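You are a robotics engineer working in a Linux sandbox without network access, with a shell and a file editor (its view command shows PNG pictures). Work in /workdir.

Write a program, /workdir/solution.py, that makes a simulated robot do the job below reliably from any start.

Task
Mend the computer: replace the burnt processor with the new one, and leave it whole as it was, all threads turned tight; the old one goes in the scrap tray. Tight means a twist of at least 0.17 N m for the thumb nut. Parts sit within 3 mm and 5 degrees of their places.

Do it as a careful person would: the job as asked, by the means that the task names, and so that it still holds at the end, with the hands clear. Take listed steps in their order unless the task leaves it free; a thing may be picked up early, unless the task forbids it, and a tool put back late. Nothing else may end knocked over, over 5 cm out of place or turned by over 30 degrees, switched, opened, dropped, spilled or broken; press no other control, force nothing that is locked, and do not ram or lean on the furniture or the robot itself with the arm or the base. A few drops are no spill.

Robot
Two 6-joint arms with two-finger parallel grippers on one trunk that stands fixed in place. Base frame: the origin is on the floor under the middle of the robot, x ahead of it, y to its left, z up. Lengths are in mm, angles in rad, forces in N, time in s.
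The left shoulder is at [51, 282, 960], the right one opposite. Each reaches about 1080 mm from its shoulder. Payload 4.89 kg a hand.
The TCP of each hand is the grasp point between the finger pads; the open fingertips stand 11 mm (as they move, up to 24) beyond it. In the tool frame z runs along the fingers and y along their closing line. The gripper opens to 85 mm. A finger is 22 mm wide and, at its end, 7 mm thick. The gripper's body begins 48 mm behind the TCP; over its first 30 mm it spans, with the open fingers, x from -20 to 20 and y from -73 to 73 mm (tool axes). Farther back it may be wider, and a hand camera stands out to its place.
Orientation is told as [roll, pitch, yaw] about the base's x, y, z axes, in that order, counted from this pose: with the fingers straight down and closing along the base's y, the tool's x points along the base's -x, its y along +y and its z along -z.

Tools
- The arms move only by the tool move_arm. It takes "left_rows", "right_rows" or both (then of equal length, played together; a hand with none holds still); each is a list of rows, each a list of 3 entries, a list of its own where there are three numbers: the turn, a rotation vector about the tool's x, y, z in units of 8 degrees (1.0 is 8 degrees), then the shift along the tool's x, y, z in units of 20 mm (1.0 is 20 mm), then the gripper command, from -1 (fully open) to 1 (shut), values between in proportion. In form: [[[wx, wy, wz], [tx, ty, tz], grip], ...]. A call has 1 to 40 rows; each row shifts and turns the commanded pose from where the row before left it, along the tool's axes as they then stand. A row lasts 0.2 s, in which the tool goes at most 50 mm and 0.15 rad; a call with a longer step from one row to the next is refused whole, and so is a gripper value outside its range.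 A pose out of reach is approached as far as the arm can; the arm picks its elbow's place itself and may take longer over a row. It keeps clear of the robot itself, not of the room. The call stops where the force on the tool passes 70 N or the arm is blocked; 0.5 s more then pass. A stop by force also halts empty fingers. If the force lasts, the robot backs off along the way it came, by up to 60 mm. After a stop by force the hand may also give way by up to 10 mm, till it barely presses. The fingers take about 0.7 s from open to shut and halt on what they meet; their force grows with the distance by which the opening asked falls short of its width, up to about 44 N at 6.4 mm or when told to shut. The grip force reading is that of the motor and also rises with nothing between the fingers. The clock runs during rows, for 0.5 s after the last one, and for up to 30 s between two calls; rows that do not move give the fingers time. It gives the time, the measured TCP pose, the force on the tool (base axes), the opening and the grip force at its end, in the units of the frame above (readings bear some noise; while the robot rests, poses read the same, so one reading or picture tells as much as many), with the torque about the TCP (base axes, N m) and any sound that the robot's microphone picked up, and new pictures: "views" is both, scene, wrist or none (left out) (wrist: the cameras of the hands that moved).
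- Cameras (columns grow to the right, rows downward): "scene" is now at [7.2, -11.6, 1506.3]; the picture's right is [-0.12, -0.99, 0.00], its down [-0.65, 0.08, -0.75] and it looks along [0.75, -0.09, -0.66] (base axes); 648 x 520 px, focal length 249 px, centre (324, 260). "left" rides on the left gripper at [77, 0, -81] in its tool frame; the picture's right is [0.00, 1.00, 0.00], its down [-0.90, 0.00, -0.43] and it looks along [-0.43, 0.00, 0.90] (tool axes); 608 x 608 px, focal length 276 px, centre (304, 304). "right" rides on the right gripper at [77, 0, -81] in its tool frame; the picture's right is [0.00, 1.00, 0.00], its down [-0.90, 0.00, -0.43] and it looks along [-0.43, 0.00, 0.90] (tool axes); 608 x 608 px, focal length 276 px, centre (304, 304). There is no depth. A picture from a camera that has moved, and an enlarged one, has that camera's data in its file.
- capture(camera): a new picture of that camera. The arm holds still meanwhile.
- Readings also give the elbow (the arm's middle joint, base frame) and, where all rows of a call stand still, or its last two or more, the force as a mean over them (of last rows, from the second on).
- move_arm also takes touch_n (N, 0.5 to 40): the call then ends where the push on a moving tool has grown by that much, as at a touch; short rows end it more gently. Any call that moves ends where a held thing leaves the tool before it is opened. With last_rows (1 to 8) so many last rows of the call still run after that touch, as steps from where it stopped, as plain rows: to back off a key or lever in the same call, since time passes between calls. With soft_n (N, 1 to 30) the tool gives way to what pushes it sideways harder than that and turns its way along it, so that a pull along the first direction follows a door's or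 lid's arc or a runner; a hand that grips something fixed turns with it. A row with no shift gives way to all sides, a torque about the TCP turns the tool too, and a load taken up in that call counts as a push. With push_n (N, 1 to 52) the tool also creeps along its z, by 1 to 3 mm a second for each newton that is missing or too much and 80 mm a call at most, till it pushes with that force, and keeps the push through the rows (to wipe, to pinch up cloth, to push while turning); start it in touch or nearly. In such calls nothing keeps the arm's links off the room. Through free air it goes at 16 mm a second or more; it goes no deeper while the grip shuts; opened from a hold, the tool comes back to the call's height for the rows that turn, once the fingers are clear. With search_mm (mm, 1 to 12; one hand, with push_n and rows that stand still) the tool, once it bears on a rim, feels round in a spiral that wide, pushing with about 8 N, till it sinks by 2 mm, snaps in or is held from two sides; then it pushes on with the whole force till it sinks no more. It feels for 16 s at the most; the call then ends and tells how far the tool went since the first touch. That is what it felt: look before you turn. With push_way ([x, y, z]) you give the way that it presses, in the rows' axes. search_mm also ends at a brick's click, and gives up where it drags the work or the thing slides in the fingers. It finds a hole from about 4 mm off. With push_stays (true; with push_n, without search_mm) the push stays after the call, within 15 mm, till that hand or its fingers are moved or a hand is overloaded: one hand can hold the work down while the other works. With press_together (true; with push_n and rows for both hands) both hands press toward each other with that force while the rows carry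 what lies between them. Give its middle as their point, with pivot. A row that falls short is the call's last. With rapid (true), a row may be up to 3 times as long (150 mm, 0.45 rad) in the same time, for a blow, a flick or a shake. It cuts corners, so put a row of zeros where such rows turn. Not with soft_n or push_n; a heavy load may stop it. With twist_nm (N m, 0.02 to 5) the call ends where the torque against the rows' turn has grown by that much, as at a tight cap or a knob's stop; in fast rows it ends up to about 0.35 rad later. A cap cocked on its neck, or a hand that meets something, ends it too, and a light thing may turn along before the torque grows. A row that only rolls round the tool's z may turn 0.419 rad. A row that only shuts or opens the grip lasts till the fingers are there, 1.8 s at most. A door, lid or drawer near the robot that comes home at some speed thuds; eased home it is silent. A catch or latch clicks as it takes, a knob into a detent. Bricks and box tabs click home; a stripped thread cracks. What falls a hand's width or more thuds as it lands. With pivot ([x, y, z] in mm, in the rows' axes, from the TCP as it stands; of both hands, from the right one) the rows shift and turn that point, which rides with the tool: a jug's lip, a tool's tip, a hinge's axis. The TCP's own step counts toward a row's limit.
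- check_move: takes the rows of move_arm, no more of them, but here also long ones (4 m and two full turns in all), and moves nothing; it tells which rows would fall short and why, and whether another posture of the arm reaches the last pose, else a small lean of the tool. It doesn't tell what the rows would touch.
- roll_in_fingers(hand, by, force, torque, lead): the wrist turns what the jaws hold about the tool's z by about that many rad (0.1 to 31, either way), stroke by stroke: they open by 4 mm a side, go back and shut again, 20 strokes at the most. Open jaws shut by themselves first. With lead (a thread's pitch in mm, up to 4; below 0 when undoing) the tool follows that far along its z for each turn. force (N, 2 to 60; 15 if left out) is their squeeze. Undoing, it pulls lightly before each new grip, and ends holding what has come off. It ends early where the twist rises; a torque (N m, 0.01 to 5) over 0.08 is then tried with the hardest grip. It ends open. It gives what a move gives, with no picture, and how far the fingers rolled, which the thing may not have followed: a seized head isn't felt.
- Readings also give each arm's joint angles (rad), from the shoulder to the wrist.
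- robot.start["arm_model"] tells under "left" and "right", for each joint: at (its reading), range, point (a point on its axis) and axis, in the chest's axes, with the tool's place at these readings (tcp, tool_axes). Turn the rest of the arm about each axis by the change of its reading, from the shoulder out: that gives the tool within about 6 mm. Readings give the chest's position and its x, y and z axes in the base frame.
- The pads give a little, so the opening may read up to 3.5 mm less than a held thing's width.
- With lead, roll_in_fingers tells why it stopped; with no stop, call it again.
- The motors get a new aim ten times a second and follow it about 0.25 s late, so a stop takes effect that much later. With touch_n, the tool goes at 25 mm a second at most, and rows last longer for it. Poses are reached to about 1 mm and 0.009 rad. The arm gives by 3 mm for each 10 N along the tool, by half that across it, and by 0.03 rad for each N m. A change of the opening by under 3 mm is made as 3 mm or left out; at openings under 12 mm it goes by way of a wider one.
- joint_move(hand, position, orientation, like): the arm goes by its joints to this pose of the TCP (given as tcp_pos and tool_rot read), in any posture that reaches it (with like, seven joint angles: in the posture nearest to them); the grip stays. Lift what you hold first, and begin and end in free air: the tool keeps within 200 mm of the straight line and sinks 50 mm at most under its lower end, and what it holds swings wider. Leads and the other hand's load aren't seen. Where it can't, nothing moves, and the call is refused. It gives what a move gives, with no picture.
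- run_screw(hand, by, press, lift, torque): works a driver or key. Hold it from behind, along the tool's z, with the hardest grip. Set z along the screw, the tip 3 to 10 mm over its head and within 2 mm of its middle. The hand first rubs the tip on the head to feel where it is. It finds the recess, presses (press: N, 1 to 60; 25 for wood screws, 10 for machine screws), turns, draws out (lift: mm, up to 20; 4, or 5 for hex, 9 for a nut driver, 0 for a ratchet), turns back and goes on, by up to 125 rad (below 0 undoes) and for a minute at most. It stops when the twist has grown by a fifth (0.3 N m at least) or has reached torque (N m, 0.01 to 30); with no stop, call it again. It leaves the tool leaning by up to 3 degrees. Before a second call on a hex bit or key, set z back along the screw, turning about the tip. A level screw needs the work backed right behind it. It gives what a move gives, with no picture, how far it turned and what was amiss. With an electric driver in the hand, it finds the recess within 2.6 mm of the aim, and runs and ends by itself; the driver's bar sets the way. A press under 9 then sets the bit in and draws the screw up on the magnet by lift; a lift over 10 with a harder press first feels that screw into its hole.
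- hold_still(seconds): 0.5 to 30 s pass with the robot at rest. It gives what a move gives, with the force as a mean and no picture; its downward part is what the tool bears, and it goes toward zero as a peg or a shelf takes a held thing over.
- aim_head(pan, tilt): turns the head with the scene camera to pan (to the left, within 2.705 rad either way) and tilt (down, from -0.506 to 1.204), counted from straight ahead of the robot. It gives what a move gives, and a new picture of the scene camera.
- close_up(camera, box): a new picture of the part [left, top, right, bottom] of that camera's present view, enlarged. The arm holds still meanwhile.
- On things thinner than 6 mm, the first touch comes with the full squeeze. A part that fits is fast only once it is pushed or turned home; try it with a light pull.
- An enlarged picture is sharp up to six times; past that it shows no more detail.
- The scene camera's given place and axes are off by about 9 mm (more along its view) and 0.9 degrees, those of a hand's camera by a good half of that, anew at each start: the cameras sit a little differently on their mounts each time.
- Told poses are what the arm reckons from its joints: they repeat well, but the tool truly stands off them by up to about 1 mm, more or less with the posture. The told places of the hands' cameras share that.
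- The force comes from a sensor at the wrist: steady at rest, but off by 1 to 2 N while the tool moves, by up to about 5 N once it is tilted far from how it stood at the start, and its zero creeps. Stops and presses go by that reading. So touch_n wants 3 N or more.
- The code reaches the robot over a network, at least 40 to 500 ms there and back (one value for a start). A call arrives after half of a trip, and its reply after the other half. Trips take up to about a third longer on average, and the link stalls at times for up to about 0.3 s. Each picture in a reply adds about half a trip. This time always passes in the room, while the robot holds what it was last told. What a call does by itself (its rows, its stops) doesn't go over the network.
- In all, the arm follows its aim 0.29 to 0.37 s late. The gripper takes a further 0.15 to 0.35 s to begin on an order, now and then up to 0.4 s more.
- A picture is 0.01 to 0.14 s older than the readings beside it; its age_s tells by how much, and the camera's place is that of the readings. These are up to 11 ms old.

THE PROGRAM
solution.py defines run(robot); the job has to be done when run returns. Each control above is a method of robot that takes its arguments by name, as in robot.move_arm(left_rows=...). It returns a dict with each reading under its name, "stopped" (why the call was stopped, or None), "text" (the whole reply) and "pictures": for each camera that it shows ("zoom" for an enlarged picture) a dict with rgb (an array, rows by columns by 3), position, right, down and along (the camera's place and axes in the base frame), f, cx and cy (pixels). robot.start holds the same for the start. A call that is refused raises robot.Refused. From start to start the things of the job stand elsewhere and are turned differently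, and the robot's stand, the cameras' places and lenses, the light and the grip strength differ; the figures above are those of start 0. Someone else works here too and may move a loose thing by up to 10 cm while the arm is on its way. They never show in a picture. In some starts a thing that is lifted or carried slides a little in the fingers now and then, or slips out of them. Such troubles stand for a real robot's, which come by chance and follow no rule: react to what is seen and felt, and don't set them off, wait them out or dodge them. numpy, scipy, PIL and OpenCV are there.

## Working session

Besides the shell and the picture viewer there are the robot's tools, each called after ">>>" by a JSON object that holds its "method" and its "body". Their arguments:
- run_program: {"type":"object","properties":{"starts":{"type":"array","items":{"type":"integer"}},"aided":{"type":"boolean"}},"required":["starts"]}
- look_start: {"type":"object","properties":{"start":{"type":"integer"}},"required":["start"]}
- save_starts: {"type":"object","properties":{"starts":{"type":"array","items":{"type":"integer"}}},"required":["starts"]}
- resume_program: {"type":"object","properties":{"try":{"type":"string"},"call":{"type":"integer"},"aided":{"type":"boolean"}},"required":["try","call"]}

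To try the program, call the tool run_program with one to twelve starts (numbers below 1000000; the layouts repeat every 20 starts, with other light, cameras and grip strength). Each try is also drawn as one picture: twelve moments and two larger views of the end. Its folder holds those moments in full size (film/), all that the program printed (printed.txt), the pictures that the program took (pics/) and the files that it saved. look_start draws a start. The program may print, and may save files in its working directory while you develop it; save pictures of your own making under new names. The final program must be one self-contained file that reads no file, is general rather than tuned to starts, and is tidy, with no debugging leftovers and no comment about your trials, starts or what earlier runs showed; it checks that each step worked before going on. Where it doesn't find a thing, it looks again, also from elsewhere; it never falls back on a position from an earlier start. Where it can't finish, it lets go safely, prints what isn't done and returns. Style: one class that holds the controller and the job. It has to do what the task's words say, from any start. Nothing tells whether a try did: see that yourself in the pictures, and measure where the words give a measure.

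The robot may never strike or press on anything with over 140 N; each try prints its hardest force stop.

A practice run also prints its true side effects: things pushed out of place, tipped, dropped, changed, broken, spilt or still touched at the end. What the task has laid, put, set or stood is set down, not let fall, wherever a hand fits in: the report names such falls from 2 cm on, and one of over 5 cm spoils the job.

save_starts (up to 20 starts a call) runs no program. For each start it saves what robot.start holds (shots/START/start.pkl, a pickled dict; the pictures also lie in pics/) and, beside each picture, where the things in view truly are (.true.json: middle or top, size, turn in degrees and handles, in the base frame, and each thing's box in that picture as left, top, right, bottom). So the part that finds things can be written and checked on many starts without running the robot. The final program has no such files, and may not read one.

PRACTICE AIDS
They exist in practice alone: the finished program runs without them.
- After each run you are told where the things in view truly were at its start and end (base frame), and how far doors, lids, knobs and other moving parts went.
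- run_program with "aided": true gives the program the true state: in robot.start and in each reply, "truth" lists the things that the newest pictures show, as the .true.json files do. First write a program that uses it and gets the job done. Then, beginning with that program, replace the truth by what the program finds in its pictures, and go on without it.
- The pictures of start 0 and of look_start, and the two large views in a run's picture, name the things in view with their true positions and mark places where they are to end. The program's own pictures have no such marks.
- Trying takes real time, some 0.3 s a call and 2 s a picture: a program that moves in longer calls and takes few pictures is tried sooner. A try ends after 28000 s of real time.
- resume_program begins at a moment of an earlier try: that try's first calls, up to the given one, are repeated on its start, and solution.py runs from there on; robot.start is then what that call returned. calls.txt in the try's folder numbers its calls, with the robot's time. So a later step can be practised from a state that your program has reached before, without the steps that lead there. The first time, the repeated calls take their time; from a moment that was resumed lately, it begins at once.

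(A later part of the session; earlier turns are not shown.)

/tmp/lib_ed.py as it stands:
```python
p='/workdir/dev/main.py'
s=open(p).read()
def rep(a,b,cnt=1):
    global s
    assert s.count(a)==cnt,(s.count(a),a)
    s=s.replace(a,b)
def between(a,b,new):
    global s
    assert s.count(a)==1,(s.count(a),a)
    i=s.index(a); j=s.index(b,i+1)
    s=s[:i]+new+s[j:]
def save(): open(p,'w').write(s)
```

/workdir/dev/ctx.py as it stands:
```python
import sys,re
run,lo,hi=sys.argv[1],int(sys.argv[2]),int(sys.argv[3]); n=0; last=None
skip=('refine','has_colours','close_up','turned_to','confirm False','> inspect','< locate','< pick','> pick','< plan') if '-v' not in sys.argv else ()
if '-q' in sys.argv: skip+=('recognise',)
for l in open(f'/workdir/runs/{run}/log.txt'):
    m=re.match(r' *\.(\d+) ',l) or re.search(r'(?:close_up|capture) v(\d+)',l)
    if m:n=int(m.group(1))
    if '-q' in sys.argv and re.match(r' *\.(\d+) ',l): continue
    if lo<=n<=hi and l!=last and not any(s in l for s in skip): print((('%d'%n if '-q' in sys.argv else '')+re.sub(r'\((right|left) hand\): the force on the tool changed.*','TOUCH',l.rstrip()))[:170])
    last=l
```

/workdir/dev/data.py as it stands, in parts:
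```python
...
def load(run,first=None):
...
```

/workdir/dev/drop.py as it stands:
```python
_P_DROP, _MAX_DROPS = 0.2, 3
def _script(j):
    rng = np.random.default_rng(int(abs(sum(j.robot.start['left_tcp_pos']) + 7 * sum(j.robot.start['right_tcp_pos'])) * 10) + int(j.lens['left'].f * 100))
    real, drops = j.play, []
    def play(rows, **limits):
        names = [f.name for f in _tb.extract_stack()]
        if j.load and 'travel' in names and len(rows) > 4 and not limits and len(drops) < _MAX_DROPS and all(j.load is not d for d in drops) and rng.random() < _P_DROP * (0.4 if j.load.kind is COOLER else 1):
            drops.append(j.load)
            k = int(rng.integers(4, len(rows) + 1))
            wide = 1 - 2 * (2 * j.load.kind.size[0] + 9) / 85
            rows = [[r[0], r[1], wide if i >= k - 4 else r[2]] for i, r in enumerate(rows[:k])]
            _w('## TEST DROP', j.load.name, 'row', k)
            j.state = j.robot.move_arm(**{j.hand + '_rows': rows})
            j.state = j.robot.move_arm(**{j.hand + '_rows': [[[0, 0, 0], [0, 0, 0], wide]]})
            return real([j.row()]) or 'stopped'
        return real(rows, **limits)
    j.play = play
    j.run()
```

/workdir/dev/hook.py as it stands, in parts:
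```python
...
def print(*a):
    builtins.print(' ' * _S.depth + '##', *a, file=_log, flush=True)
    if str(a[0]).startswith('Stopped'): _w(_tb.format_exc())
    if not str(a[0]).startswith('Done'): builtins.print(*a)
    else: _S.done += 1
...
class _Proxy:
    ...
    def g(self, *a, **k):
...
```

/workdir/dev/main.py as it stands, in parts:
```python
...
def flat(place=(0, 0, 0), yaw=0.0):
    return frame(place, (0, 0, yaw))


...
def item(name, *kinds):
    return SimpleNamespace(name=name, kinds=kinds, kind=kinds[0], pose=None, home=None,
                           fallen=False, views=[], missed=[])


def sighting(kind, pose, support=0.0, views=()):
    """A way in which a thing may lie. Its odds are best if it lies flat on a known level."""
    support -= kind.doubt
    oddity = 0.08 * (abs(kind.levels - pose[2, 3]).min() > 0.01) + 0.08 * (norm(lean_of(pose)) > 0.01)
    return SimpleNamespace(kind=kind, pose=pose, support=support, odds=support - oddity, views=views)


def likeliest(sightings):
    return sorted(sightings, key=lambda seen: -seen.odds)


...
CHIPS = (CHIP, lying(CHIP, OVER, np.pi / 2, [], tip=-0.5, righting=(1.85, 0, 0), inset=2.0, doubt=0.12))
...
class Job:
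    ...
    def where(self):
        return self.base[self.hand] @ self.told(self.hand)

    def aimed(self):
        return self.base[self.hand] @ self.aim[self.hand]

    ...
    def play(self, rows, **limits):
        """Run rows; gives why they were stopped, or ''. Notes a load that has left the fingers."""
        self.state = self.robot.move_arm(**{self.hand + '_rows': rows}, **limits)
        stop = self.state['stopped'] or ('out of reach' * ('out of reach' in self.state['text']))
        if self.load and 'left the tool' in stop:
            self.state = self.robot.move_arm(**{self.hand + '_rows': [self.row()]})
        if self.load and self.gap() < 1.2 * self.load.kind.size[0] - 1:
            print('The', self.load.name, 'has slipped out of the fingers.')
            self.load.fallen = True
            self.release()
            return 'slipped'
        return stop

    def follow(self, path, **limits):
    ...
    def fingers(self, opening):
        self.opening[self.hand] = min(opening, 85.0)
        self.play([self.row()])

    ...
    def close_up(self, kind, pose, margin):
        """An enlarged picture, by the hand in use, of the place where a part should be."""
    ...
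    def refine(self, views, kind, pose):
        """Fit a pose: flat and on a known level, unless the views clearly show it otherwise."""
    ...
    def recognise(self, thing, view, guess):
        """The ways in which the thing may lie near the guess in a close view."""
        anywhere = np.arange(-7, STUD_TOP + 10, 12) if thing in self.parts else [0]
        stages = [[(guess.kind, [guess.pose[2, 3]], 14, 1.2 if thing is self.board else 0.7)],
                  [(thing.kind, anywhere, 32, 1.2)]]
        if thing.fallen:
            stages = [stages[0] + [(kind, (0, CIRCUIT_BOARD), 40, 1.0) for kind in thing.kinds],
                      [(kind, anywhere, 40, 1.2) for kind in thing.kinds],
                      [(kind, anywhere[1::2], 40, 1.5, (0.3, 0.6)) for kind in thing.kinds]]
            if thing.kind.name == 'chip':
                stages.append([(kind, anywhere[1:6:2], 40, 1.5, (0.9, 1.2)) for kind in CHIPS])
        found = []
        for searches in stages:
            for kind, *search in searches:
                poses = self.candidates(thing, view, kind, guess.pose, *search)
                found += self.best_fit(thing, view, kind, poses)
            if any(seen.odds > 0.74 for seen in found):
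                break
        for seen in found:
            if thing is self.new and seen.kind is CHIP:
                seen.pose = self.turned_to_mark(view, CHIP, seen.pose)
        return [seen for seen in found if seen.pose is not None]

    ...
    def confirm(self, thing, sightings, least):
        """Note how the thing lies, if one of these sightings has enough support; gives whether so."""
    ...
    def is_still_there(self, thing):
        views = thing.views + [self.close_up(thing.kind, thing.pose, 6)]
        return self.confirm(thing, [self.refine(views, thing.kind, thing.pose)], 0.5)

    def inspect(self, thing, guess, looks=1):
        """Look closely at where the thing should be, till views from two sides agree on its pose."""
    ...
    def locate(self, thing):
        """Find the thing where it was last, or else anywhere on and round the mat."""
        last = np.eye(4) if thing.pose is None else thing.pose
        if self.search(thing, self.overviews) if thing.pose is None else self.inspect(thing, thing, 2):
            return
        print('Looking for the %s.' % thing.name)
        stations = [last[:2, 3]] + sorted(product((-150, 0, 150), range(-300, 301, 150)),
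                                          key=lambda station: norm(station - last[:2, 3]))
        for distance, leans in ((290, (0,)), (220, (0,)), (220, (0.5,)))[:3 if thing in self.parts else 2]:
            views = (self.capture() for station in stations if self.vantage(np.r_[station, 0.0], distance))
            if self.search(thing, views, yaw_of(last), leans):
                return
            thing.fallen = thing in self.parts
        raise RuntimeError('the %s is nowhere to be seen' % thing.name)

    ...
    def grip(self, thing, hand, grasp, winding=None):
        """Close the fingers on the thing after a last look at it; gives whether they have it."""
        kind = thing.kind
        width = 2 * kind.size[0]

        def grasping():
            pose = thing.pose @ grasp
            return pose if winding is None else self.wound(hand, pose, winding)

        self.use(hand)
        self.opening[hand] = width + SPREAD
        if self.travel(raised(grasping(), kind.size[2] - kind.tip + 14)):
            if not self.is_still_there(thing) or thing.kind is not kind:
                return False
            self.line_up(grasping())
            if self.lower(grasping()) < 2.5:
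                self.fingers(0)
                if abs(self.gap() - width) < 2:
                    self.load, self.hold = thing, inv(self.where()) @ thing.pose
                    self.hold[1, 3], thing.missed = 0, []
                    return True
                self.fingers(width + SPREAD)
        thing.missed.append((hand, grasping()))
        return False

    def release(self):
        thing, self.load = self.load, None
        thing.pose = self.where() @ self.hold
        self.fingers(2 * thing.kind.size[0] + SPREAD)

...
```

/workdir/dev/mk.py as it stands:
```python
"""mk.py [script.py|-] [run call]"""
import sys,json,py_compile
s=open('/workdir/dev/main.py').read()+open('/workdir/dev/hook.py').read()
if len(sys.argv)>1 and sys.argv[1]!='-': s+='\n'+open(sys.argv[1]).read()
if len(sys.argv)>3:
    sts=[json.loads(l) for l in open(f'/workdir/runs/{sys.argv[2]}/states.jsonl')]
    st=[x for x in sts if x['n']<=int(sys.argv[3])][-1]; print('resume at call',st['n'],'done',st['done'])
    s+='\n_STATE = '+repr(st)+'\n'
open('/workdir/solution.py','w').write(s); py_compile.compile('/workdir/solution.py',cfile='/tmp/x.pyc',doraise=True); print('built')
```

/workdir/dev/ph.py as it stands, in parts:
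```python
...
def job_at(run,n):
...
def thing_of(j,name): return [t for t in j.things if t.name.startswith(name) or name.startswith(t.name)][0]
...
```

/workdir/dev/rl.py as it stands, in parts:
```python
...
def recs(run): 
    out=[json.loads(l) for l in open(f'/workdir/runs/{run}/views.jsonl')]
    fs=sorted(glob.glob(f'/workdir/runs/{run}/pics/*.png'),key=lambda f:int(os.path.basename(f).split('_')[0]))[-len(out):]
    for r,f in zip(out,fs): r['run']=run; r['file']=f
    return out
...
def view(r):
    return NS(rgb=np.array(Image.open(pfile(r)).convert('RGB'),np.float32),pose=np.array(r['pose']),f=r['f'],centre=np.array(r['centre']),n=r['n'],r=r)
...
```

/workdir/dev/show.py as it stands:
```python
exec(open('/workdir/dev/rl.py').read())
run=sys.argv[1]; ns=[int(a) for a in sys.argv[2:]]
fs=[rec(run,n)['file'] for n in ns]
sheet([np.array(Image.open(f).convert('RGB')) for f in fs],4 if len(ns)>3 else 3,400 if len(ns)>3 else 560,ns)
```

```bash
cd /workdir; export OMP_NUM_THREADS=1; cat > /tmp/e5.py <<'EOF'
exec(open('/tmp/lib_ed.py').read())
rep("fallen=False, views=[], missed=[])","fallen=False, views=[], missed=[], trail=[], unseen=0)")
rep("""            print('The', self.load.name, 'has slipped out of the fingers.')
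            self.load.fallen = True
            self.release()
            return 'slipped'
        return stop
""","""            self.note_slip()
            return 'slipped'
        return stop

    def note_slip(self):
        \"\"\"The load has fallen somewhere on the way that the hand has just come.\"\"\"
        thing, back = self.load, (self.aimed() - self.where())[:3, 3] * (1, 1, 0)
        print('The', thing.name, 'has slipped out of the fingers.')
        self.release()
        thing.trail = [flat(back * way / max(norm(back), way)) @ thing.pose for way in (30, 90)]
        thing.pose, thing.fallen = thing.trail[0], True
""")
rep("""        views = thing.views + [self.close_up(thing.kind, thing.pose, 6)]
        return self.confirm(thing, [self.refine(views, thing.kind, thing.pose)], 0.5)
""","""        \"\"\"Take a last look. Less of the outline will do if it has failed to show before.\"\"\"
        seen = self.refine(thing.views + [self.close_up(thing.kind, thing.pose, 6)], thing.kind, thing.pose)
        there = self.confirm(thing, [seen], max(0.5 - 0.07 * thing.unseen, 0.3))
        thing.unseen = 0 if there else thing.unseen + 1
        return there
""")
rep("""        print('Looking for the %s.' % thing.name)
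""","""        print('Looking for the %s.' % thing.name)
        if any(self.inspect(thing, sighting(thing.kind, pose), 2)
               for pose in thing.trail if norm((pose - last)[:2, 3]) > 20):
            return
""")
rep('''"""Find the thing where it was last, or else anywhere on and round the mat."""''','''"""Find the thing where it was last or may have fallen, or else anywhere on and round the mat."""''')
rep("self.hold[1, 3], thing.missed = 0, []","self.hold[1, 3], thing.missed, thing.trail = 0, [], []")
save()
EOF
python3 /tmp/e5.py; cat > /tmp/t13.py <<'EOF'
exec(open('/workdir/dev/c4.py').read().split("if __name__=='__main__':\n    test")[0])
run,key,name=sys.argv[1:4]
for r in recs(run):
    if r['caller']!='inspect' or not r['kind'].startswith(name[:3]): continue
    t=[t for t in r['truth'] if key in t['name'] and 'centre' in t]
    if not t or not 30<float(t[0]['tilt'])<70: continue
    c=np.array(t[0]['centre'])-r['org']; g=np.array(r['guess'])
    if norm(c[:2]-g[:2,3])>48: continue
    j=job_at(run,r['n']); th=thing_of(j,name); th.fallen=True; th.kind=th.kinds[0]
    t0=time.time(); f=M.likeliest(j.recognise(th,view(r),M.sighting(th.kind,M.flat((c[0]+10,c[1]-15,97),0.0))))
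    print(run,r['n'],c.round(),t[0]['tilt'],'%.0fs'%(time.time()-t0),[(kn(s.kind),tw(s.pose).round().astype(int).tolist(),round(float(s.odds),2)) for s in f[:3]],flush=True)
EOF
(python3 /tmp/t13.py 031_start70 copper cooler;python3 /tmp/t13.py 030_start45 fan fan) & (python3 /tmp/t13.py 031_start62 copper cooler;  python3 /tmp/t13.py 031_start64 fan fan); wait
```

```text
031_start70 509 [ -76. -104.   50.] 47 9s [('cooler_side', [-64, -100, 3, -11, 4, 178], 0.54)]
031_start62 238 [-74.   4.  75.] 43 12s [('cooler', [-71, 2, 16, 0, 0, -12], 0.68), ('cooler', [-66, 13, 39, 29, -24, -6], 0.67), ('cooler_side', [-93, -7, 0, 0, 0, 88], 0.67)]
031_start70 511 [ -76. -104.   50.] 47 10s [('cooler', [-72, -91, 30, 43, -6, -7], 0.66), ('cooler', [-76, -104, 0, 0, 0, -3], 0.63)]
031_start62 240 [-74.   4.  75.] 43 9s []
031_start70 513 [ -76. -104.   50.] 47 8s [('cooler', [-73, -91, 29, 44, 1, -6], 0.63), ('cooler_side', [-92, -91, 52, 0, 0, -3], 0.53), ('cooler_side', [-72, -98, 60, -14, -21, -4], 0.48)]
031_start62 242 [-74.   4.  75.] 43 8s [('cooler_side', [-74, -11, 0, 0, 0, -102], 0.62), ('cooler', [-76, 27, 0, 0, 0, -22], 0.61), ('cooler_side', [-72, -10, 7, 0, 0, -100], 0.57)]
030_start45 416 [-79.  95.  20.] 38 6s [('fan', [-79, 91, 15, -36, 11, -16], 0.69), ('fan_side', [-26, 72, -10, -36, -2, 180], 0.47)]
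031_start62 260 [-74.   4.  75.] 43 9s [('cooler', [-63, -4, 0, 0, 0, -14], 0.66), ('cooler', [-63, -4, 0, 0, 0, -14], 0.65), ('cooler_side', [-73, 13, 6, 10, 33, -92], 0.59)]
030_start45 418 [-79.  95.  20.] 38 7s [('fan', [-79, 92, 14, -36, 11, -15], 0.74)]
030_start45 424 [-79.  95.  20.] 38 7s [('fan', [-79, 91, 14, -36, 10, -16], 0.74)]
031_start62 262 [-74.   4.  75.] 43 10s [('cooler', [-65, 14, 54, 32, -26, -8], 0.65), ('cooler_side', [-74, 10, 0, 0, 0, -3], 0.63), ('cooler_side', [-91, 17, -10, 0, 0, -12], 0.6)]
030_start45 426 [-79.  95.  20.] 38 6s [('fan', [-79, 91, 14, -36, 9, -16], 0.71)]
030_start45 428 [-79.  95.  20.] 38 6s [('fan', [-80, 92, 14, -36, 10, -16], 0.71), ('fan_side', [-19, 85, -11, 0, 0, -180], 0.62), ('fan_side', [-27, 85, -10, 0, 0, 180], 0.6)]
```

```bash
cd /workdir; export OMP_NUM_THREADS=1; cat > /tmp/e6.py <<'EOF'
exec(open('/tmp/lib_ed.py').read())
rep("""            if thing.kind.name == 'chip':
                stages.append([(kind, anywhere[1:6:2], 40, 1.5, (0.9, 1.2)) for kind in CHIPS])
""","""            steep = {'chip': (0.9, 1.2), 'cooler': (0.9,)}.get(thing.kind.name)
            if steep:
                stages.append([(kind, anywhere[1:6:2], 40, 1.5, steep) for kind in thing.kinds])
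""")
save()
EOF
python3 /tmp/e6.py; (python3 /tmp/t13.py 031_start70 copper cooler) & (python3 /tmp/t13.py 031_start62 copper cooler); wait; python3 dev/show.py 031_start62 238 240 242 260 262 2>&1 | tail -1;  python3 dev/ctx.py 031_start62 228 290 -q | cut -c1-200 | head -60
```

```text
031_start70 509 [ -76. -104.   50.] 47 10s [('cooler_side', [-64, -100, 3, -11, 4, 178], 0.54), ('cooler_side', [-93, -111, 7, -27, 48, -15], 0.47)]
031_start62 238 [-74.   4.  75.] 43 12s [('cooler', [-71, 2, 16, 0, 0, -12], 0.68), ('cooler', [-66, 13, 39, 29, -24, -6], 0.67), ('cooler_side', [-93, -7, 0, 0, 0, 88], 0.67)]
031_start70 511 [ -76. -104.   50.] 47 12s [('cooler', [-72, -91, 30, 43, -6, -7], 0.66), ('cooler', [-76, -104, 0, 0, 0, -3], 0.63), ('cooler_side', [-58, -106, 46, 0, -54, -177], 0.63)]
031_start62 240 [-74.   4.  75.] 43 10s [('cooler_side', [-66, -11, 53, -14, -46, -153], 0.76)]
031_start62 242 [-74.   4.  75.] 43 11s [('cooler_side', [-73, 23, 60, 3, -50, 175], 0.66), ('cooler_side', [-74, -11, 0, 0, 0, -102], 0.62), ('cooler', [-76, 27, 0, 0, 0, -22], 0.61)]
031_start70 513 [ -76. -104.   50.] 47 13s [('cooler', [-73, -91, 29, 44, 1, -6], 0.63), ('cooler_side', [-92, -91, 52, 0, 0, -3], 0.53), ('cooler_side', [-40, -128, 12, -55, 14, 69], 0.51)]
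031_start62 260 [-74.   4.  75.] 43 11s [('cooler', [-63, -4, 0, 0, 0, -14], 0.66), ('cooler', [-63, -4, 0, 0, 0, -14], 0.65), ('cooler_side', [-73, 13, 6, 10, 33, -92], 0.59)]
031_start62 262 [-74.   4.  75.] 43 12s [('cooler', [-65, 14, 54, 32, -26, -8], 0.65), ('cooler_side', [-74, 10, 0, 0, 0, -3], 0.63), ('cooler_side', [-98, 18, -2, 11, 51, 12], 0.61)]
230  ## The cooler has slipped out of the fingers.
231 < hover False
231< put_aside False
231> locate cooler
242 < inspect False cooler[-87.8 86.9 97.4 y-0.1 l0.1,0.1]TRUE[-74.4 4.0 22..127 y-1 t43]
242 ## Looking for the cooler.
242 > search cooler gen -0.00 (0)
244  < capture v244
246  < capture v246
248  < capture v248
250  < capture v250
252  < capture v252
254  < capture v254
256  < capture v256
262   < confirm True cooler[-68.5 15.5 61.5 y-7.1 l38.9,-18.9]TRUE[-74.4 4.0 22..127 y-1 t43]
262  < inspect True cooler[-68.5 15.5 61.5 y-7.1 l38.9,-18.9]TRUE[-74.4 4.0 22..127 y-1 t43]
262 < search True
262 > grip cooler left [0.0 2.9 32.1 y90.0 l-8.6,0.0] None
265  < confirm True cooler[-68.1 15.3 60.8 y-7.1 l38.6,-19.2]TRUE[-74.4 4.0 22..127 y-1 t43]
267  < lower 0.44 at [-77.6 -2.6 86.6 y81.7 l30.0,-18.4] goal [-77.9 -2.1 86.2 y81.8 l30.0,-18.3]
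268 < grip True hold [2.4 0.0 -32.9 y-90.0 l0.1,-8.5]
269> put_aside
269 > hover [-115.0 175.0 0.0 y-0.0 l0.0,0.0] 17
273  < check_hold None hold [1.6 0.0 -32.7 y-90.1 l0.4,-8.2] at [-114.7 173.7 17.3 y-0.2 l-0.0,0.0]TRUE[-115.4 174.0 16..55 y0 t0]
273 < hover True
273 > touch_down [-115.0 175.0 0.0 y-0.0 l0.0,0.0]
276  < lower 5.16 at [-114.7 178.6 33.7 y89.9 l-8.4,-0.4] goal [-115.2 178.1 28.6 y90.1 l-8.2,-0.4]
276 < touch_down 1.16
277< put_aside True
277## Done: take off the cooler
277> locate scrap tray
283  < confirm True tray[100.4 -189.5 0.0 y0.0 l0.0,0.0]TRUE[99.6 -190.0 0..22 y0 t0]
283 < inspect True tray[100.4 -189.5 0.0 y0.0 l0.0,0.0]TRUE[99.6 -190.0 0..22 y0 t0]
283> locate burnt processor
287  < confirm True chip[-59.2 0.9 24.2 y-0.2 l0.0,0.0]TRUE[-60.4 0.0 24..30 y0 t0]
287 < inspect True chip[-59.2 0.9 24.2 y-0.2 l0.0,0.0]TRUE[-60.4 0.0 24..30 y0 t0]
287 > grip burnt processor right [0.0 0.0 19.9 y90.0 l0.0,0.0] None
290  < confirm True chip[-59.2 0.9 24.2 y-0.1 l0.0,0.0]TRUE[-60.4 0.0 24..30 y0 t0]
```

View /tmp/m.png

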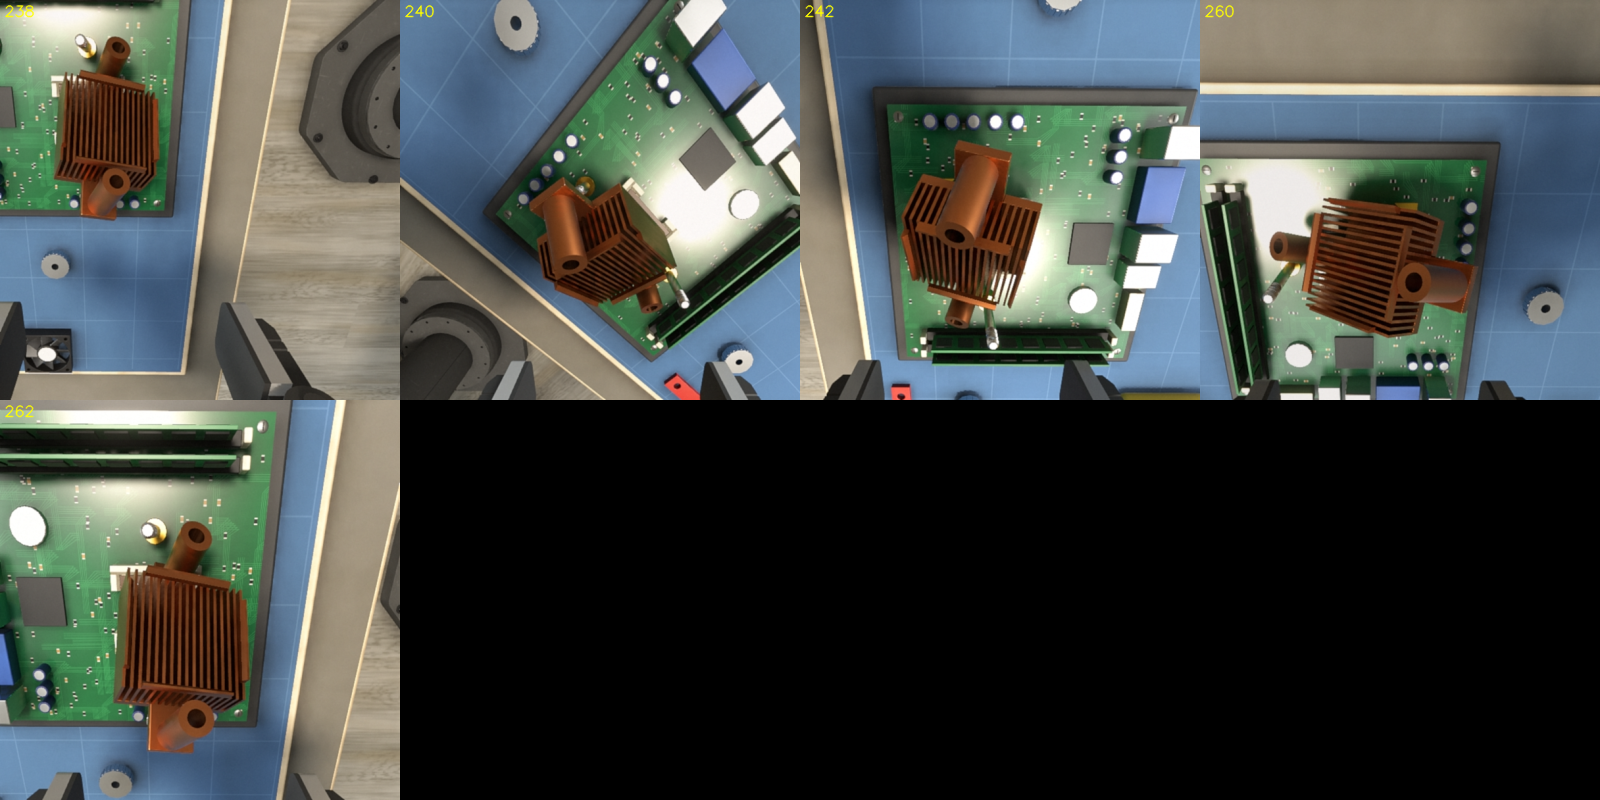

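```bash
cd /workdir; awk 'length>110' dev/main.py; python3 dev/mk.py dev/drop.py; cp dev/main.py dev/main_032.py
```

```text
built
```

>>> {"method": "run_program", "body": {"starts": [63,64,70,40,55,72,73,74,75,76,77,78], "aided": true}}

```text
start 63: the program ran to its end; ended at 1345 s after 643 calls; force stops 0; side effects: none; picture: runs/032_start63/film.png
truly, at the start (base frame, mm): new processor middle [905.0, 150.0, 760.0], turned -90.0 degrees; copper cooler middle [755.0, -20.0, 798.0], turned -90.0 degrees; cooler fan middle [755.0, -20.0, 811.0], turned -90.0 degrees; clamp bar middle [755.0, -20.0, 821.0], turned -90.0 degrees; thumb nut middle [755.0, 22.0, 831.0], turned -90.0 degrees; thumb nut middle [755.0, -62.0, 831.0], turned -90.0 degrees; retro scrap top [915.0, -210.0, 753.0], turned -90.0 degrees; computer mainboard middle [780.0, -30.0, 791.0], turned -90.0 degrees; computer work board middle [815.0, -20.0, 748.0], turned -90.0 degrees
truly, at the end (base frame, mm): copper cooler middle [756.0, -19.0, 798.0], turned -90.0 degrees; cooler fan middle [755.0, -19.0, 811.0], turned 90.0 degrees; clamp bar middle [755.0, -19.0, 821.0], turned -90.0 degrees; thumb nut middle [755.0, 22.0, 831.0], turned 52.0 degrees; thumb nut middle [755.0, -62.0, 831.0], turned 36.0 degrees; burnt processor middle [915.0, -210.0, 756.0], turned -180.0 degrees; retro scrap top [915.0, -210.0, 753.0], turned -90.0 degrees
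The fan has slipped out of the fingers.
Looking for the fan.

start 64: the program ran to its end; ended at 1203 s after 605 calls; force stops 0; side effects: none; picture: runs/032_start64/film.png
truly, at the start (base frame, mm): new processor middle [955.0, 200.0, 760.0], turned -90.0 degrees; copper cooler middle [805.0, 30.0, 798.0], turned -90.0 degrees; cooler fan middle [805.0, 30.0, 811.0], turned -90.0 degrees; clamp bar middle [805.0, 30.0, 821.0], turned -90.0 degrees; thumb nut middle [805.0, 72.0, 831.0], turned -90.0 degrees; thumb nut middle [805.0, -12.0, 831.0], turned -90.0 degrees; retro scrap top [965.0, -160.0, 753.0], turned -90.0 degrees; computer mainboard middle [830.0, 20.0, 791.0], turned -90.0 degrees; computer work board middle [865.0, 30.0, 748.0], turned -90.0 degrees; scrap tray middle [965.0, -160.0, 760.0], turned -90.0 degrees
truly, at the end (base frame, mm): new processor middle [805.0, 30.0, 776.0], turned -90.0 degrees; copper cooler middle [805.0, 31.0, 798.0], turned -90.0 degrees; cooler fan middle [805.0, 30.0, 811.0], turned -90.0 degrees; clamp bar middle [805.0, 31.0, 821.0], turned -90.0 degrees; thumb nut middle [805.0, 72.0, 831.0], turned -46.0 degrees; thumb nut middle [805.0, -12.0, 831.0], turned -92.0 degrees; burnt processor middle [965.0, -160.0, 756.0], turned 179.0 degrees; retro scrap top [965.0, -160.0, 753.0], turned -90.0 degrees
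The fan has slipped out of the fingers.
Looking for the fan.
The second nut has slipped out of the fingers.

start 70: the program ran to its end; ended at 1611 s after 655 calls; force stops 0; side effects: none; picture: runs/032_start70/film.png
truly, at the start (base frame, mm): new processor middle [955.0, 200.0, 760.0], turned -90.0 degrees; copper cooler middle [805.0, 30.0, 798.0], turned -90.0 degrees; cooler fan middle [805.0, 30.0, 811.0], turned -90.0 degrees; clamp bar middle [805.0, 30.0, 821.0], turned -90.0 degrees; thumb nut middle [805.0, 72.0, 831.0], turned -90.0 degrees; thumb nut middle [805.0, -12.0, 831.0], turned -90.0 degrees; retro scrap top [965.0, -160.0, 753.0], turned -90.0 degrees; computer mainboard middle [830.0, 20.0, 791.0], turned -90.0 degrees
truly, at the end (base frame, mm): new processor middle [805.0, 31.0, 776.0], turned -90.0 degrees; copper cooler middle [805.0, 31.0, 798.0], turned -90.0 degrees; cooler fan middle [805.0, 30.0, 811.0], turned -90.0 degrees; clamp bar middle [805.0, 30.0, 821.0], turned 90.0 degrees; thumb nut middle [805.0, 73.0, 831.0], turned -162.0 degrees; thumb nut middle [805.0, -11.0, 831.0], turned 65.0 degrees; burnt processor middle [965.0, -159.0, 756.0], turned 0.0 degrees; retro scrap top [965.0, -160.0, 753.0], turned -90.0 degrees
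The second nut has slipped out of the fingers.
The clamp bar has slipped out of the fingers.
The first nut has slipped out of the fingers.
Looking for the first nut.

start 40: the program ran to its end; ended at 1269 s after 603 calls; force stops 0; side effects: none; picture: runs/032_start40/film.png
truly, at the start (base frame, mm): new processor middle [905.0, 50.0, 760.0], turned -90.0 degrees; copper cooler middle [755.0, -120.0, 798.0], turned -90.0 degrees; cooler fan middle [755.0, -120.0, 811.0], turned -90.0 degrees; clamp bar middle [755.0, -120.0, 821.0], turned -90.0 degrees; thumb nut middle [755.0, -78.0, 831.0], turned -90.0 degrees; thumb nut middle [755.0, -162.0, 831.0], turned -90.0 degrees; retro scrap top [915.0, -310.0, 753.0], turned -90.0 degrees
truly, at the end (base frame, mm): new processor middle [756.0, -119.0, 776.0], turned -90.0 degrees; copper cooler middle [756.0, -119.0, 798.0], turned -90.0 degrees; cooler fan middle [756.0, -119.0, 811.0], turned -89.0 degrees; clamp bar middle [755.0, -119.0, 821.0], turned -90.0 degrees; thumb nut middle [755.0, -78.0, 831.0], turned -100.0 degrees; thumb nut middle [755.0, -162.0, 831.0], turned -77.0 degrees; burnt processor middle [916.0, -310.0, 756.0], turned 180.0 degrees; retro scrap top [915.0, -310.0, 753.0], turned -90.0 degrees
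The first nut has slipped out of the fingers.
The burnt processor has slipped out of the fingers.
The new processor has slipped out of the fingers.

start 55: the program ran to its end; ended at 1164 s after 542 calls; force stops 0; side effects: retro burnt was dropped, not set down; picture: runs/032_start55/film.png
truly, at the start (base frame, mm): new processor middle [905.0, 50.0, 760.0], turned -90.0 degrees; copper cooler middle [755.0, -120.0, 798.0], turned -90.0 degrees; cooler fan middle [755.0, -120.0, 811.0], turned -90.0 degrees; clamp bar middle [755.0, -120.0, 821.0], turned -90.0 degrees; thumb nut middle [755.0, -78.0, 831.0], turned -90.0 degrees; thumb nut middle [755.0, -162.0, 831.0], turned -90.0 degrees; retro scrap top [915.0, -310.0, 753.0], turned -90.0 degrees; scrap tray middle [915.0, -310.0, 760.0], turned -90.0 degrees; computer mainboard middle [780.0, -130.0, 791.0], turned -90.0 degrees
truly, at the end (base frame, mm): new processor middle [905.0, 50.0, 760.0], turned -90.0 degrees; copper cooler middle [701.0, 55.0, 768.0], turned -90.0 degrees; cooler fan middle [820.0, -275.0, 755.0], turned -90.0 degrees; clamp bar middle [685.0, -305.0, 752.0], turned -90.0 degrees; thumb nut middle [745.0, -275.0, 756.0], turned 180.0 degrees; thumb nut middle [790.0, 25.0, 756.0], turned -174.0 degrees; burnt processor middle [791.0, -161.0, 768.0], turned -73.0 degrees; retro scrap top [915.0, -310.0, 753.0], turned -90.0 degrees
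The burnt processor has slipped out of the fingers.
Stopped: the burnt processor could not be put in the tray
Not done: scrap the burnt processor; read the mark of the socket; fit the new processor; put back the cooler; put back the fan; put back the clamp bar; put back the first nut; put back the second nut; tighten the first nut; tighten the second nut; see that the burnt processor is still in the tray

start 72: the program ran to its end; ended at 1157 s after 559 calls; force stops 0; side effects: none; picture: runs/032_start72/film.png
truly, at the start (base frame, mm): new processor middle [905.0, 100.0, 760.0], turned -90.0 degrees; copper cooler middle [755.0, -70.0, 798.0], turned -90.0 degrees; cooler fan middle [755.0, -70.0, 811.0], turned -90.0 degrees; clamp bar middle [755.0, -70.0, 821.0], turned -90.0 degrees; thumb nut middle [755.0, -28.0, 831.0], turned -90.0 degrees; thumb nut middle [755.0, -112.0, 831.0], turned -90.0 degrees; retro scrap top [915.0, -260.0, 753.0], turned -90.0 degrees
truly, at the end (base frame, mm): new processor middle [755.0, -70.0, 776.0], turned -90.0 degrees; copper cooler middle [755.0, -70.0, 798.0], turned -89.0 degrees; cooler fan middle [754.0, -70.0, 811.0], turned -89.0 degrees; clamp bar middle [754.0, -70.0, 821.0], turned -90.0 degrees; thumb nut middle [755.0, -28.0, 831.0], turned 135.0 degrees; thumb nut middle [755.0, -112.0, 831.0], turned 179.0 degrees; burnt processor middle [915.0, -260.0, 756.0], turned -179.0 degrees; retro scrap top [915.0, -260.0, 753.0], turned -90.0 degrees
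The second nut has slipped out of the fingers.
The first nut has slipped out of the fingers.
Looking for the first nut.

start 73: the program ran to its end; ended at 1057 s after 535 calls; force stops 0; side effects: none; picture: runs/032_start73/film.png
truly, at the start (base frame, mm): new processor middle [905.0, 150.0, 760.0], turned -90.0 degrees; copper cooler middle [755.0, -20.0, 798.0], turned -90.0 degrees; cooler fan middle [755.0, -20.0, 811.0], turned -90.0 degrees; clamp bar middle [755.0, -20.0, 821.0], turned -90.0 degrees; thumb nut middle [755.0, 22.0, 831.0], turned -90.0 degrees; thumb nut middle [755.0, -62.0, 831.0], turned -90.0 degrees; retro scrap top [915.0, -210.0, 753.0], turned -90.0 degrees
truly, at the end (base frame, mm): new processor middle [755.0, -20.0, 776.0], turned -90.0 degrees; copper cooler middle [755.0, -20.0, 798.0], turned -90.0 degrees; cooler fan middle [755.0, -20.0, 811.0], turned -90.0 degrees; clamp bar middle [755.0, -19.0, 821.0], turned -90.0 degrees; thumb nut middle [755.0, 22.0, 831.0], turned -130.0 degrees; thumb nut middle [755.0, -62.0, 831.0], turned -130.0 degrees; burnt processor middle [914.0, -209.0, 756.0], turned -180.0 degrees; retro scrap top [915.0, -210.0, 753.0], turned -90.0 degrees

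start 74: the program ran to its end; ended at 1688 s after 764 calls; force stops 0; side effects: none; picture: runs/032_start74/film.png
truly, at the start (base frame, mm): new processor middle [905.0, 200.0, 760.0], turned -90.0 degrees; copper cooler middle [755.0, 30.0, 798.0], turned -90.0 degrees; cooler fan middle [755.0, 30.0, 811.0], turned -90.0 degrees; clamp bar middle [755.0, 30.0, 821.0], turned -90.0 degrees; thumb nut middle [755.0, 72.0, 831.0], turned -90.0 degrees; thumb nut middle [755.0, -12.0, 831.0], turned -90.0 degrees; retro scrap top [915.0, -160.0, 753.0], turned -90.0 degrees; scrap tray middle [915.0, -160.0, 760.0], turned -90.0 degrees; computer mainboard middle [780.0, 20.0, 791.0], turned -90.0 degrees
truly, at the end (base frame, mm): copper cooler middle [755.0, 30.0, 798.0], turned -90.0 degrees; cooler fan middle [755.0, 30.0, 811.0], turned -90.0 degrees; clamp bar middle [755.0, 30.0, 821.0], turned -90.0 degrees; thumb nut middle [756.0, 72.0, 831.0], turned 52.0 degrees; thumb nut middle [755.0, -12.0, 831.0], turned -45.0 degrees; burnt processor middle [915.0, -160.0, 756.0], turned -180.0 degrees; retro scrap top [915.0, -160.0, 753.0], turned -90.0 degrees
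The cooler has slipped out of the fingers.
The fan has slipped out of the fingers.
The first nut has slipped out of the fingers.
Looking for the first nut.

start 75: the program ran to its end; ended at 1166 s after 566 calls; force stops 0; side effects: none; picture: runs/032_start75/film.png
truly, at the start (base frame, mm): new processor middle [905.0, 50.0, 760.0], turned -90.0 degrees; copper cooler middle [755.0, -120.0, 798.0], turned -90.0 degrees; cooler fan middle [755.0, -120.0, 811.0], turned -90.0 degrees; clamp bar middle [755.0, -120.0, 821.0], turned -90.0 degrees; thumb nut middle [755.0, -78.0, 831.0], turned -90.0 degrees; thumb nut middle [755.0, -162.0, 831.0], turned -90.0 degrees; retro scrap top [915.0, -310.0, 753.0], turned -90.0 degrees
truly, at the end (base frame, mm): new processor middle [755.0, -120.0, 776.0], turned -90.0 degrees; copper cooler middle [755.0, -121.0, 798.0], turned -90.0 degrees; cooler fan middle [755.0, -120.0, 811.0], turned -90.0 degrees; clamp bar middle [755.0, -120.0, 821.0], turned -90.0 degrees; thumb nut middle [755.0, -78.0, 831.0], turned 51.0 degrees; thumb nut middle [755.0, -162.0, 831.0], turned 51.0 degrees; burnt processor middle [915.0, -310.0, 756.0], turned 179.0 degrees; retro scrap top [915.0, -310.0, 753.0], turned -90.0 degrees
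The new processor has slipped out of the fingers.

start 76: the program ran to its end; ended at 1250 s after 620 calls; force stops 0; side effects: none; picture: runs/032_start76/film.png
truly, at the start (base frame, mm): new processor middle [905.0, 50.0, 760.0], turned -90.0 degrees; copper cooler middle [755.0, -120.0, 798.0], turned -90.0 degrees; cooler fan middle [755.0, -120.0, 811.0], turned -90.0 degrees; clamp bar middle [755.0, -120.0, 821.0], turned -90.0 degrees; thumb nut middle [755.0, -78.0, 831.0], turned -90.0 degrees; thumb nut middle [755.0, -162.0, 831.0], turned -90.0 degrees; retro scrap top [915.0, -310.0, 753.0], turned -90.0 degrees; computer mainboard middle [780.0, -130.0, 791.0], turned -90.0 degrees
truly, at the end (base frame, mm): new processor middle [756.0, -119.0, 776.0], turned -90.0 degrees; copper cooler middle [755.0, -119.0, 798.0], turned -90.0 degrees; cooler fan middle [754.0, -119.0, 811.0], turned -90.0 degrees; clamp bar middle [756.0, -119.0, 821.0], turned -90.0 degrees; thumb nut middle [755.0, -78.0, 831.0], turned -131.0 degrees; thumb nut middle [755.0, -162.0, 831.0], turned -42.0 degrees; burnt processor middle [914.0, -310.0, 756.0], turned 180.0 degrees; retro scrap top [915.0, -310.0, 753.0], turned -90.0 degrees
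The clamp bar has slipped out of the fingers.
The second nut has slipped out of the fingers.

start 77: the program ran to its end; ended at 1149 s after 601 calls; force stops 0; side effects: none; picture: runs/032_start77/film.png
truly, at the start (base frame, mm): new processor middle [905.0, 150.0, 760.0], turned -90.0 degrees; copper cooler middle [755.0, -20.0, 798.0], turned -90.0 degrees; cooler fan middle [755.0, -20.0, 811.0], turned -90.0 degrees; clamp bar middle [755.0, -20.0, 821.0], turned -90.0 degrees; thumb nut middle [755.0, 22.0, 831.0], turned -90.0 degrees; thumb nut middle [755.0, -62.0, 831.0], turned -90.0 degrees; retro scrap top [915.0, -210.0, 753.0], turned -90.0 degrees
truly, at the end (base frame, mm): new processor middle [755.0, -21.0, 776.0], turned -90.0 degrees; copper cooler middle [755.0, -21.0, 798.0], turned -90.0 degrees; cooler fan middle [755.0, -20.0, 811.0], turned -90.0 degrees; clamp bar middle [755.0, -20.0, 821.0], turned -90.0 degrees; thumb nut middle [755.0, 22.0, 831.0], turned 49.0 degrees; thumb nut middle [755.0, -62.0, 831.0], turned -69.0 degrees; burnt processor middle [915.0, -211.0, 756.0], turned 180.0 degrees; retro scrap top [915.0, -210.0, 753.0], turned -90.0 degrees
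The clamp bar has slipped out of the fingers.
The new processor has slipped out of the fingers.
The second nut has slipped out of the fingers.

start 78: the program ran to its end; ended at 1123 s after 601 calls; force stops 0; side effects: none; picture: runs/032_start78/film.png
truly, at the start (base frame, mm): new processor middle [905.0, 150.0, 760.0], turned -90.0 degrees; copper cooler middle [755.0, -20.0, 798.0], turned -90.0 degrees; cooler fan middle [755.0, -20.0, 811.0], turned -90.0 degrees; clamp bar middle [755.0, -20.0, 821.0], turned -90.0 degrees; thumb nut middle [755.0, 22.0, 831.0], turned -90.0 degrees; thumb nut middle [755.0, -62.0, 831.0], turned -90.0 degrees; retro scrap top [915.0, -210.0, 753.0], turned -90.0 degrees; scrap tray middle [915.0, -210.0, 760.0], turned -90.0 degrees; computer mainboard middle [780.0, -30.0, 791.0], turned -90.0 degrees; computer work board middle [815.0, -20.0, 748.0], turned -90.0 degrees
truly, at the end (base frame, mm): new processor middle [756.0, -20.0, 776.0], turned -90.0 degrees; copper cooler middle [755.0, -21.0, 798.0], turned -90.0 degrees; cooler fan middle [755.0, -21.0, 811.0], turned -90.0 degrees; clamp bar middle [755.0, -21.0, 821.0], turned -90.0 degrees; thumb nut middle [756.0, 22.0, 831.0], turned 51.0 degrees; thumb nut middle [756.0, -62.0, 831.0], turned -130.0 degrees; burnt processor middle [916.0, -210.0, 756.0], turned 1.0 degrees; retro scrap top [915.0, -210.0, 753.0], turned -90.0 degrees
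The clamp bar has slipped out of the fingers.
Looking for the fan.
The fan has slipped out of the fingers.
```

```bash
cd /workdir; diff dev/main.py dev/main_032.py && echo same; python3 dev/ctx.py 032_start55 250 545 -q | grep -E "confirm True chip|> grip|< grip|drag|lower|##|neighbours" | cut -c1-190 | head -120
```

```text
same
258  < confirm True chip[-31.1 -45.1 16.0 y7.4 l0.0,0.0]TRUE[-32.4 -45.0 16..22 y7 t0]
258 > grip burnt processor right [0.0 3.4 21.3 y-90.0 l-8.6,0.0] None
260 < grip False
269  < confirm True chip[-31.2 -44.9 16.0 y7.5 l0.0,0.0]TRUE[-32.4 -45.0 16..22 y7 t0]
269 > grip burnt processor right [0.0 3.4 21.3 y-90.0 l-8.6,0.0] None
271 < grip False
280  < confirm True chip[-31.3 -45.0 16.0 y7.5 l0.0,0.0]TRUE[-32.4 -45.0 16..22 y7 t0]
280> neighbours burnt processor
280< neighbours ()
280> drag burnt processor
285 < lower 6.26 at [-31.2 -45.1 46.2 y-44.7 l0.1,0.2] goal [-31.3 -45.0 39.9 y-45.0 l0.0,0.0]
288< drag None
293  < confirm True chip[-24.1 -42.2 16.0 y19.0 l0.0,0.0]TRUE[-24.4 -42.0 16..22 y19 t0]
293 > grip burnt processor right [0.0 0.0 19.9 y90.0 l0.0,0.0] None
295 < grip False
304  < confirm True chip[-24.2 -42.1 16.0 y18.8 l0.0,0.0]TRUE[-24.4 -42.0 16..22 y19 t0]
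304 > grip burnt processor right [0.0 0.0 19.9 y90.0 l0.0,0.0] None
306 < grip False
315  < confirm True chip[-24.5 -41.9 16.0 y18.7 l0.0,0.0]TRUE[-25.4 -42.0 16..22 y19 t0]
315> neighbours burnt processor
315< neighbours ()
315> drag burnt processor
320 < lower 6.15 at [-24.6 -41.8 46.0 y134.9 l-0.2,0.1] goal [-24.5 -41.9 39.9 y135.0 l0.0,0.0]
323< drag None
328  < confirm True chip[-23.3 -41.4 16.0 y19.0 l0.0,0.0]TRUE[-24.4 -42.0 16..22 y19 t0]
328 > grip burnt processor right [0.0 3.4 21.3 y-90.0 l-8.6,0.0] None
330 < grip False
339  < confirm True chip[-23.5 -41.5 16.0 y19.0 l0.0,0.0]TRUE[-24.4 -42.0 16..22 y19 t0]
339 > grip burnt processor right [0.0 0.0 19.9 y-90.0 l0.0,0.0] None
341 < grip False
350  < confirm True chip[-23.8 -41.5 16.0 y19.0 l0.0,0.0]TRUE[-24.4 -42.0 16..22 y19 t0]
350> neighbours burnt processor
350< neighbours ()
350> drag burnt processor
355 < lower 6.15 at [-23.5 -41.7 46.0 y-45.4 l0.2,-0.2] goal [-23.8 -41.5 39.9 y-45.0 l0.0,0.0]
358< drag None
363  < confirm True chip[-23.4 -41.5 16.0 y18.7 l0.0,0.0]TRUE[-24.4 -42.0 16..22 y19 t0]
363 > grip burnt processor right [0.0 0.0 19.9 y90.0 l0.0,0.0] None
365 < grip False
374  < confirm True chip[-23.6 -41.3 16.0 y18.8 l0.0,0.0]TRUE[-24.4 -42.0 16..22 y19 t0]
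374 > grip burnt processor right [0.0 3.4 21.3 y-90.0 l-8.6,0.0] None
376 < grip False
385  < confirm True chip[-23.8 -41.4 16.0 y18.7 l0.0,0.0]TRUE[-24.4 -42.0 16..22 y19 t0]
385> neighbours burnt processor
385< neighbours ()
385> drag burnt processor
390 < lower 6.35 at [-23.5 -40.9 46.2 y-45.1 l0.2,0.1] goal [-23.8 -41.4 39.9 y-45.0 l0.0,0.0]
393< drag None
398  < confirm True chip[-23.7 -41.3 16.0 y18.7 l0.0,0.0]TRUE[-24.4 -42.0 16..22 y19 t0]
398 > grip burnt processor right [0.0 0.0 19.9 y0.0 l0.0,0.0] None
400 < grip False
409  < confirm True chip[-23.8 -41.2 16.0 y18.7 l0.0,0.0]TRUE[-24.4 -42.0 16..22 y19 t0]
409 > grip burnt processor right [0.0 3.4 21.3 y-90.0 l-8.6,0.0] None
411 < grip False
420  < confirm True chip[-23.8 -41.2 16.0 y18.6 l0.0,0.0]TRUE[-24.4 -42.0 16..22 y19 t0]
420> neighbours burnt processor
420< neighbours ()
420> drag burnt processor
425 < lower 6.35 at [-23.4 -41.6 46.2 y-44.9 l-0.4,-0.3] goal [-23.8 -41.2 39.9 y-45.0 l0.0,0.0]
428< drag None
433  < confirm True chip[-23.7 -41.3 16.0 y18.1 l0.0,0.0]TRUE[-24.4 -42.0 16..22 y18 t0]
433 > grip burnt processor right [0.0 0.0 19.9 y0.0 l0.0,0.0] None
435 < grip False
444  < confirm True chip[-23.5 -41.0 16.0 y18.2 l0.0,0.0]TRUE[-24.4 -42.0 16..22 y18 t0]
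444 > grip burnt processor right [0.0 3.4 21.3 y-90.0 l-8.6,0.0] None
446 < grip False
455  < confirm True chip[-24.0 -40.9 16.0 y18.0 l0.0,0.0]TRUE[-24.4 -41.0 16..22 y18 t0]
455> neighbours burnt processor
455< neighbours ()
455> drag burnt processor
460 < lower 6.15 at [-24.0 -41.2 46.0 y-45.0 l-0.2,0.1] goal [-24.0 -40.9 39.9 y-45.0 l0.0,0.0]
463< drag None
468  < confirm True chip[-23.5 -41.0 16.0 y17.7 l0.0,0.0]TRUE[-24.4 -41.0 16..22 y18 t0]
468 > grip burnt processor right [0.0 3.4 21.3 y-90.0 l-8.6,0.0] None
470 < grip False
479  < confirm True chip[-24.0 -40.7 16.0 y17.5 l0.0,0.0]TRUE[-24.4 -41.0 16..22 y18 t0]
479 > grip burnt processor right [0.0 0.0 19.9 y0.0 l0.0,0.0] None
481 < grip False
490  < confirm True chip[-24.2 -40.8 16.0 y17.6 l0.0,0.0]TRUE[-24.4 -41.0 16..22 y18 t0]
490> neighbours burnt processor
490< neighbours ()
490> drag burnt processor
495 < lower 6.15 at [-24.2 -40.7 46.0 y-44.9 l0.1,-0.2] goal [-24.2 -40.8 39.9 y-45.0 l0.0,0.0]
498< drag None
503  < confirm True chip[-24.0 -41.2 16.0 y17.5 l0.0,0.0]TRUE[-24.4 -41.0 16..22 y17 t0]
503 > grip burnt processor right [0.0 0.0 19.9 y0.0 l0.0,0.0] None
505 < grip False
514  < confirm True chip[-24.0 -40.8 16.0 y17.3 l0.0,0.0]TRUE[-24.4 -41.0 16..22 y17 t0]
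514 > grip burnt processor right [0.0 3.4 21.3 y-90.0 l-8.6,0.0] None
516 < grip False
525  < confirm True chip[-24.1 -40.7 16.0 y17.2 l0.0,0.0]TRUE[-24.4 -41.0 16..22 y17 t0]
525> neighbours burnt processor
525< neighbours ()
525> drag burnt processor
530 < lower 6.15 at [-24.0 -40.6 46.0 y-45.0 l-0.1,0.0] goal [-24.1 -40.7 39.9 y-45.0 l0.0,0.0]
533< drag None
538  < confirm True chip[-24.0 -40.7 16.0 y16.9 l0.0,0.0]TRUE[-24.4 -41.0 16..22 y17 t0]
538 > grip burnt processor right [0.0 3.4 21.3 y-90.0 l-8.6,0.0] None
540 < grip False
540## Stopped: the burnt processor could not be put in the tray
540## Not done: scrap the burnt processor; read the mark of the socket; fit the new processor; put back the cooler; put back the fan; put back the clamp bar; put back the
```

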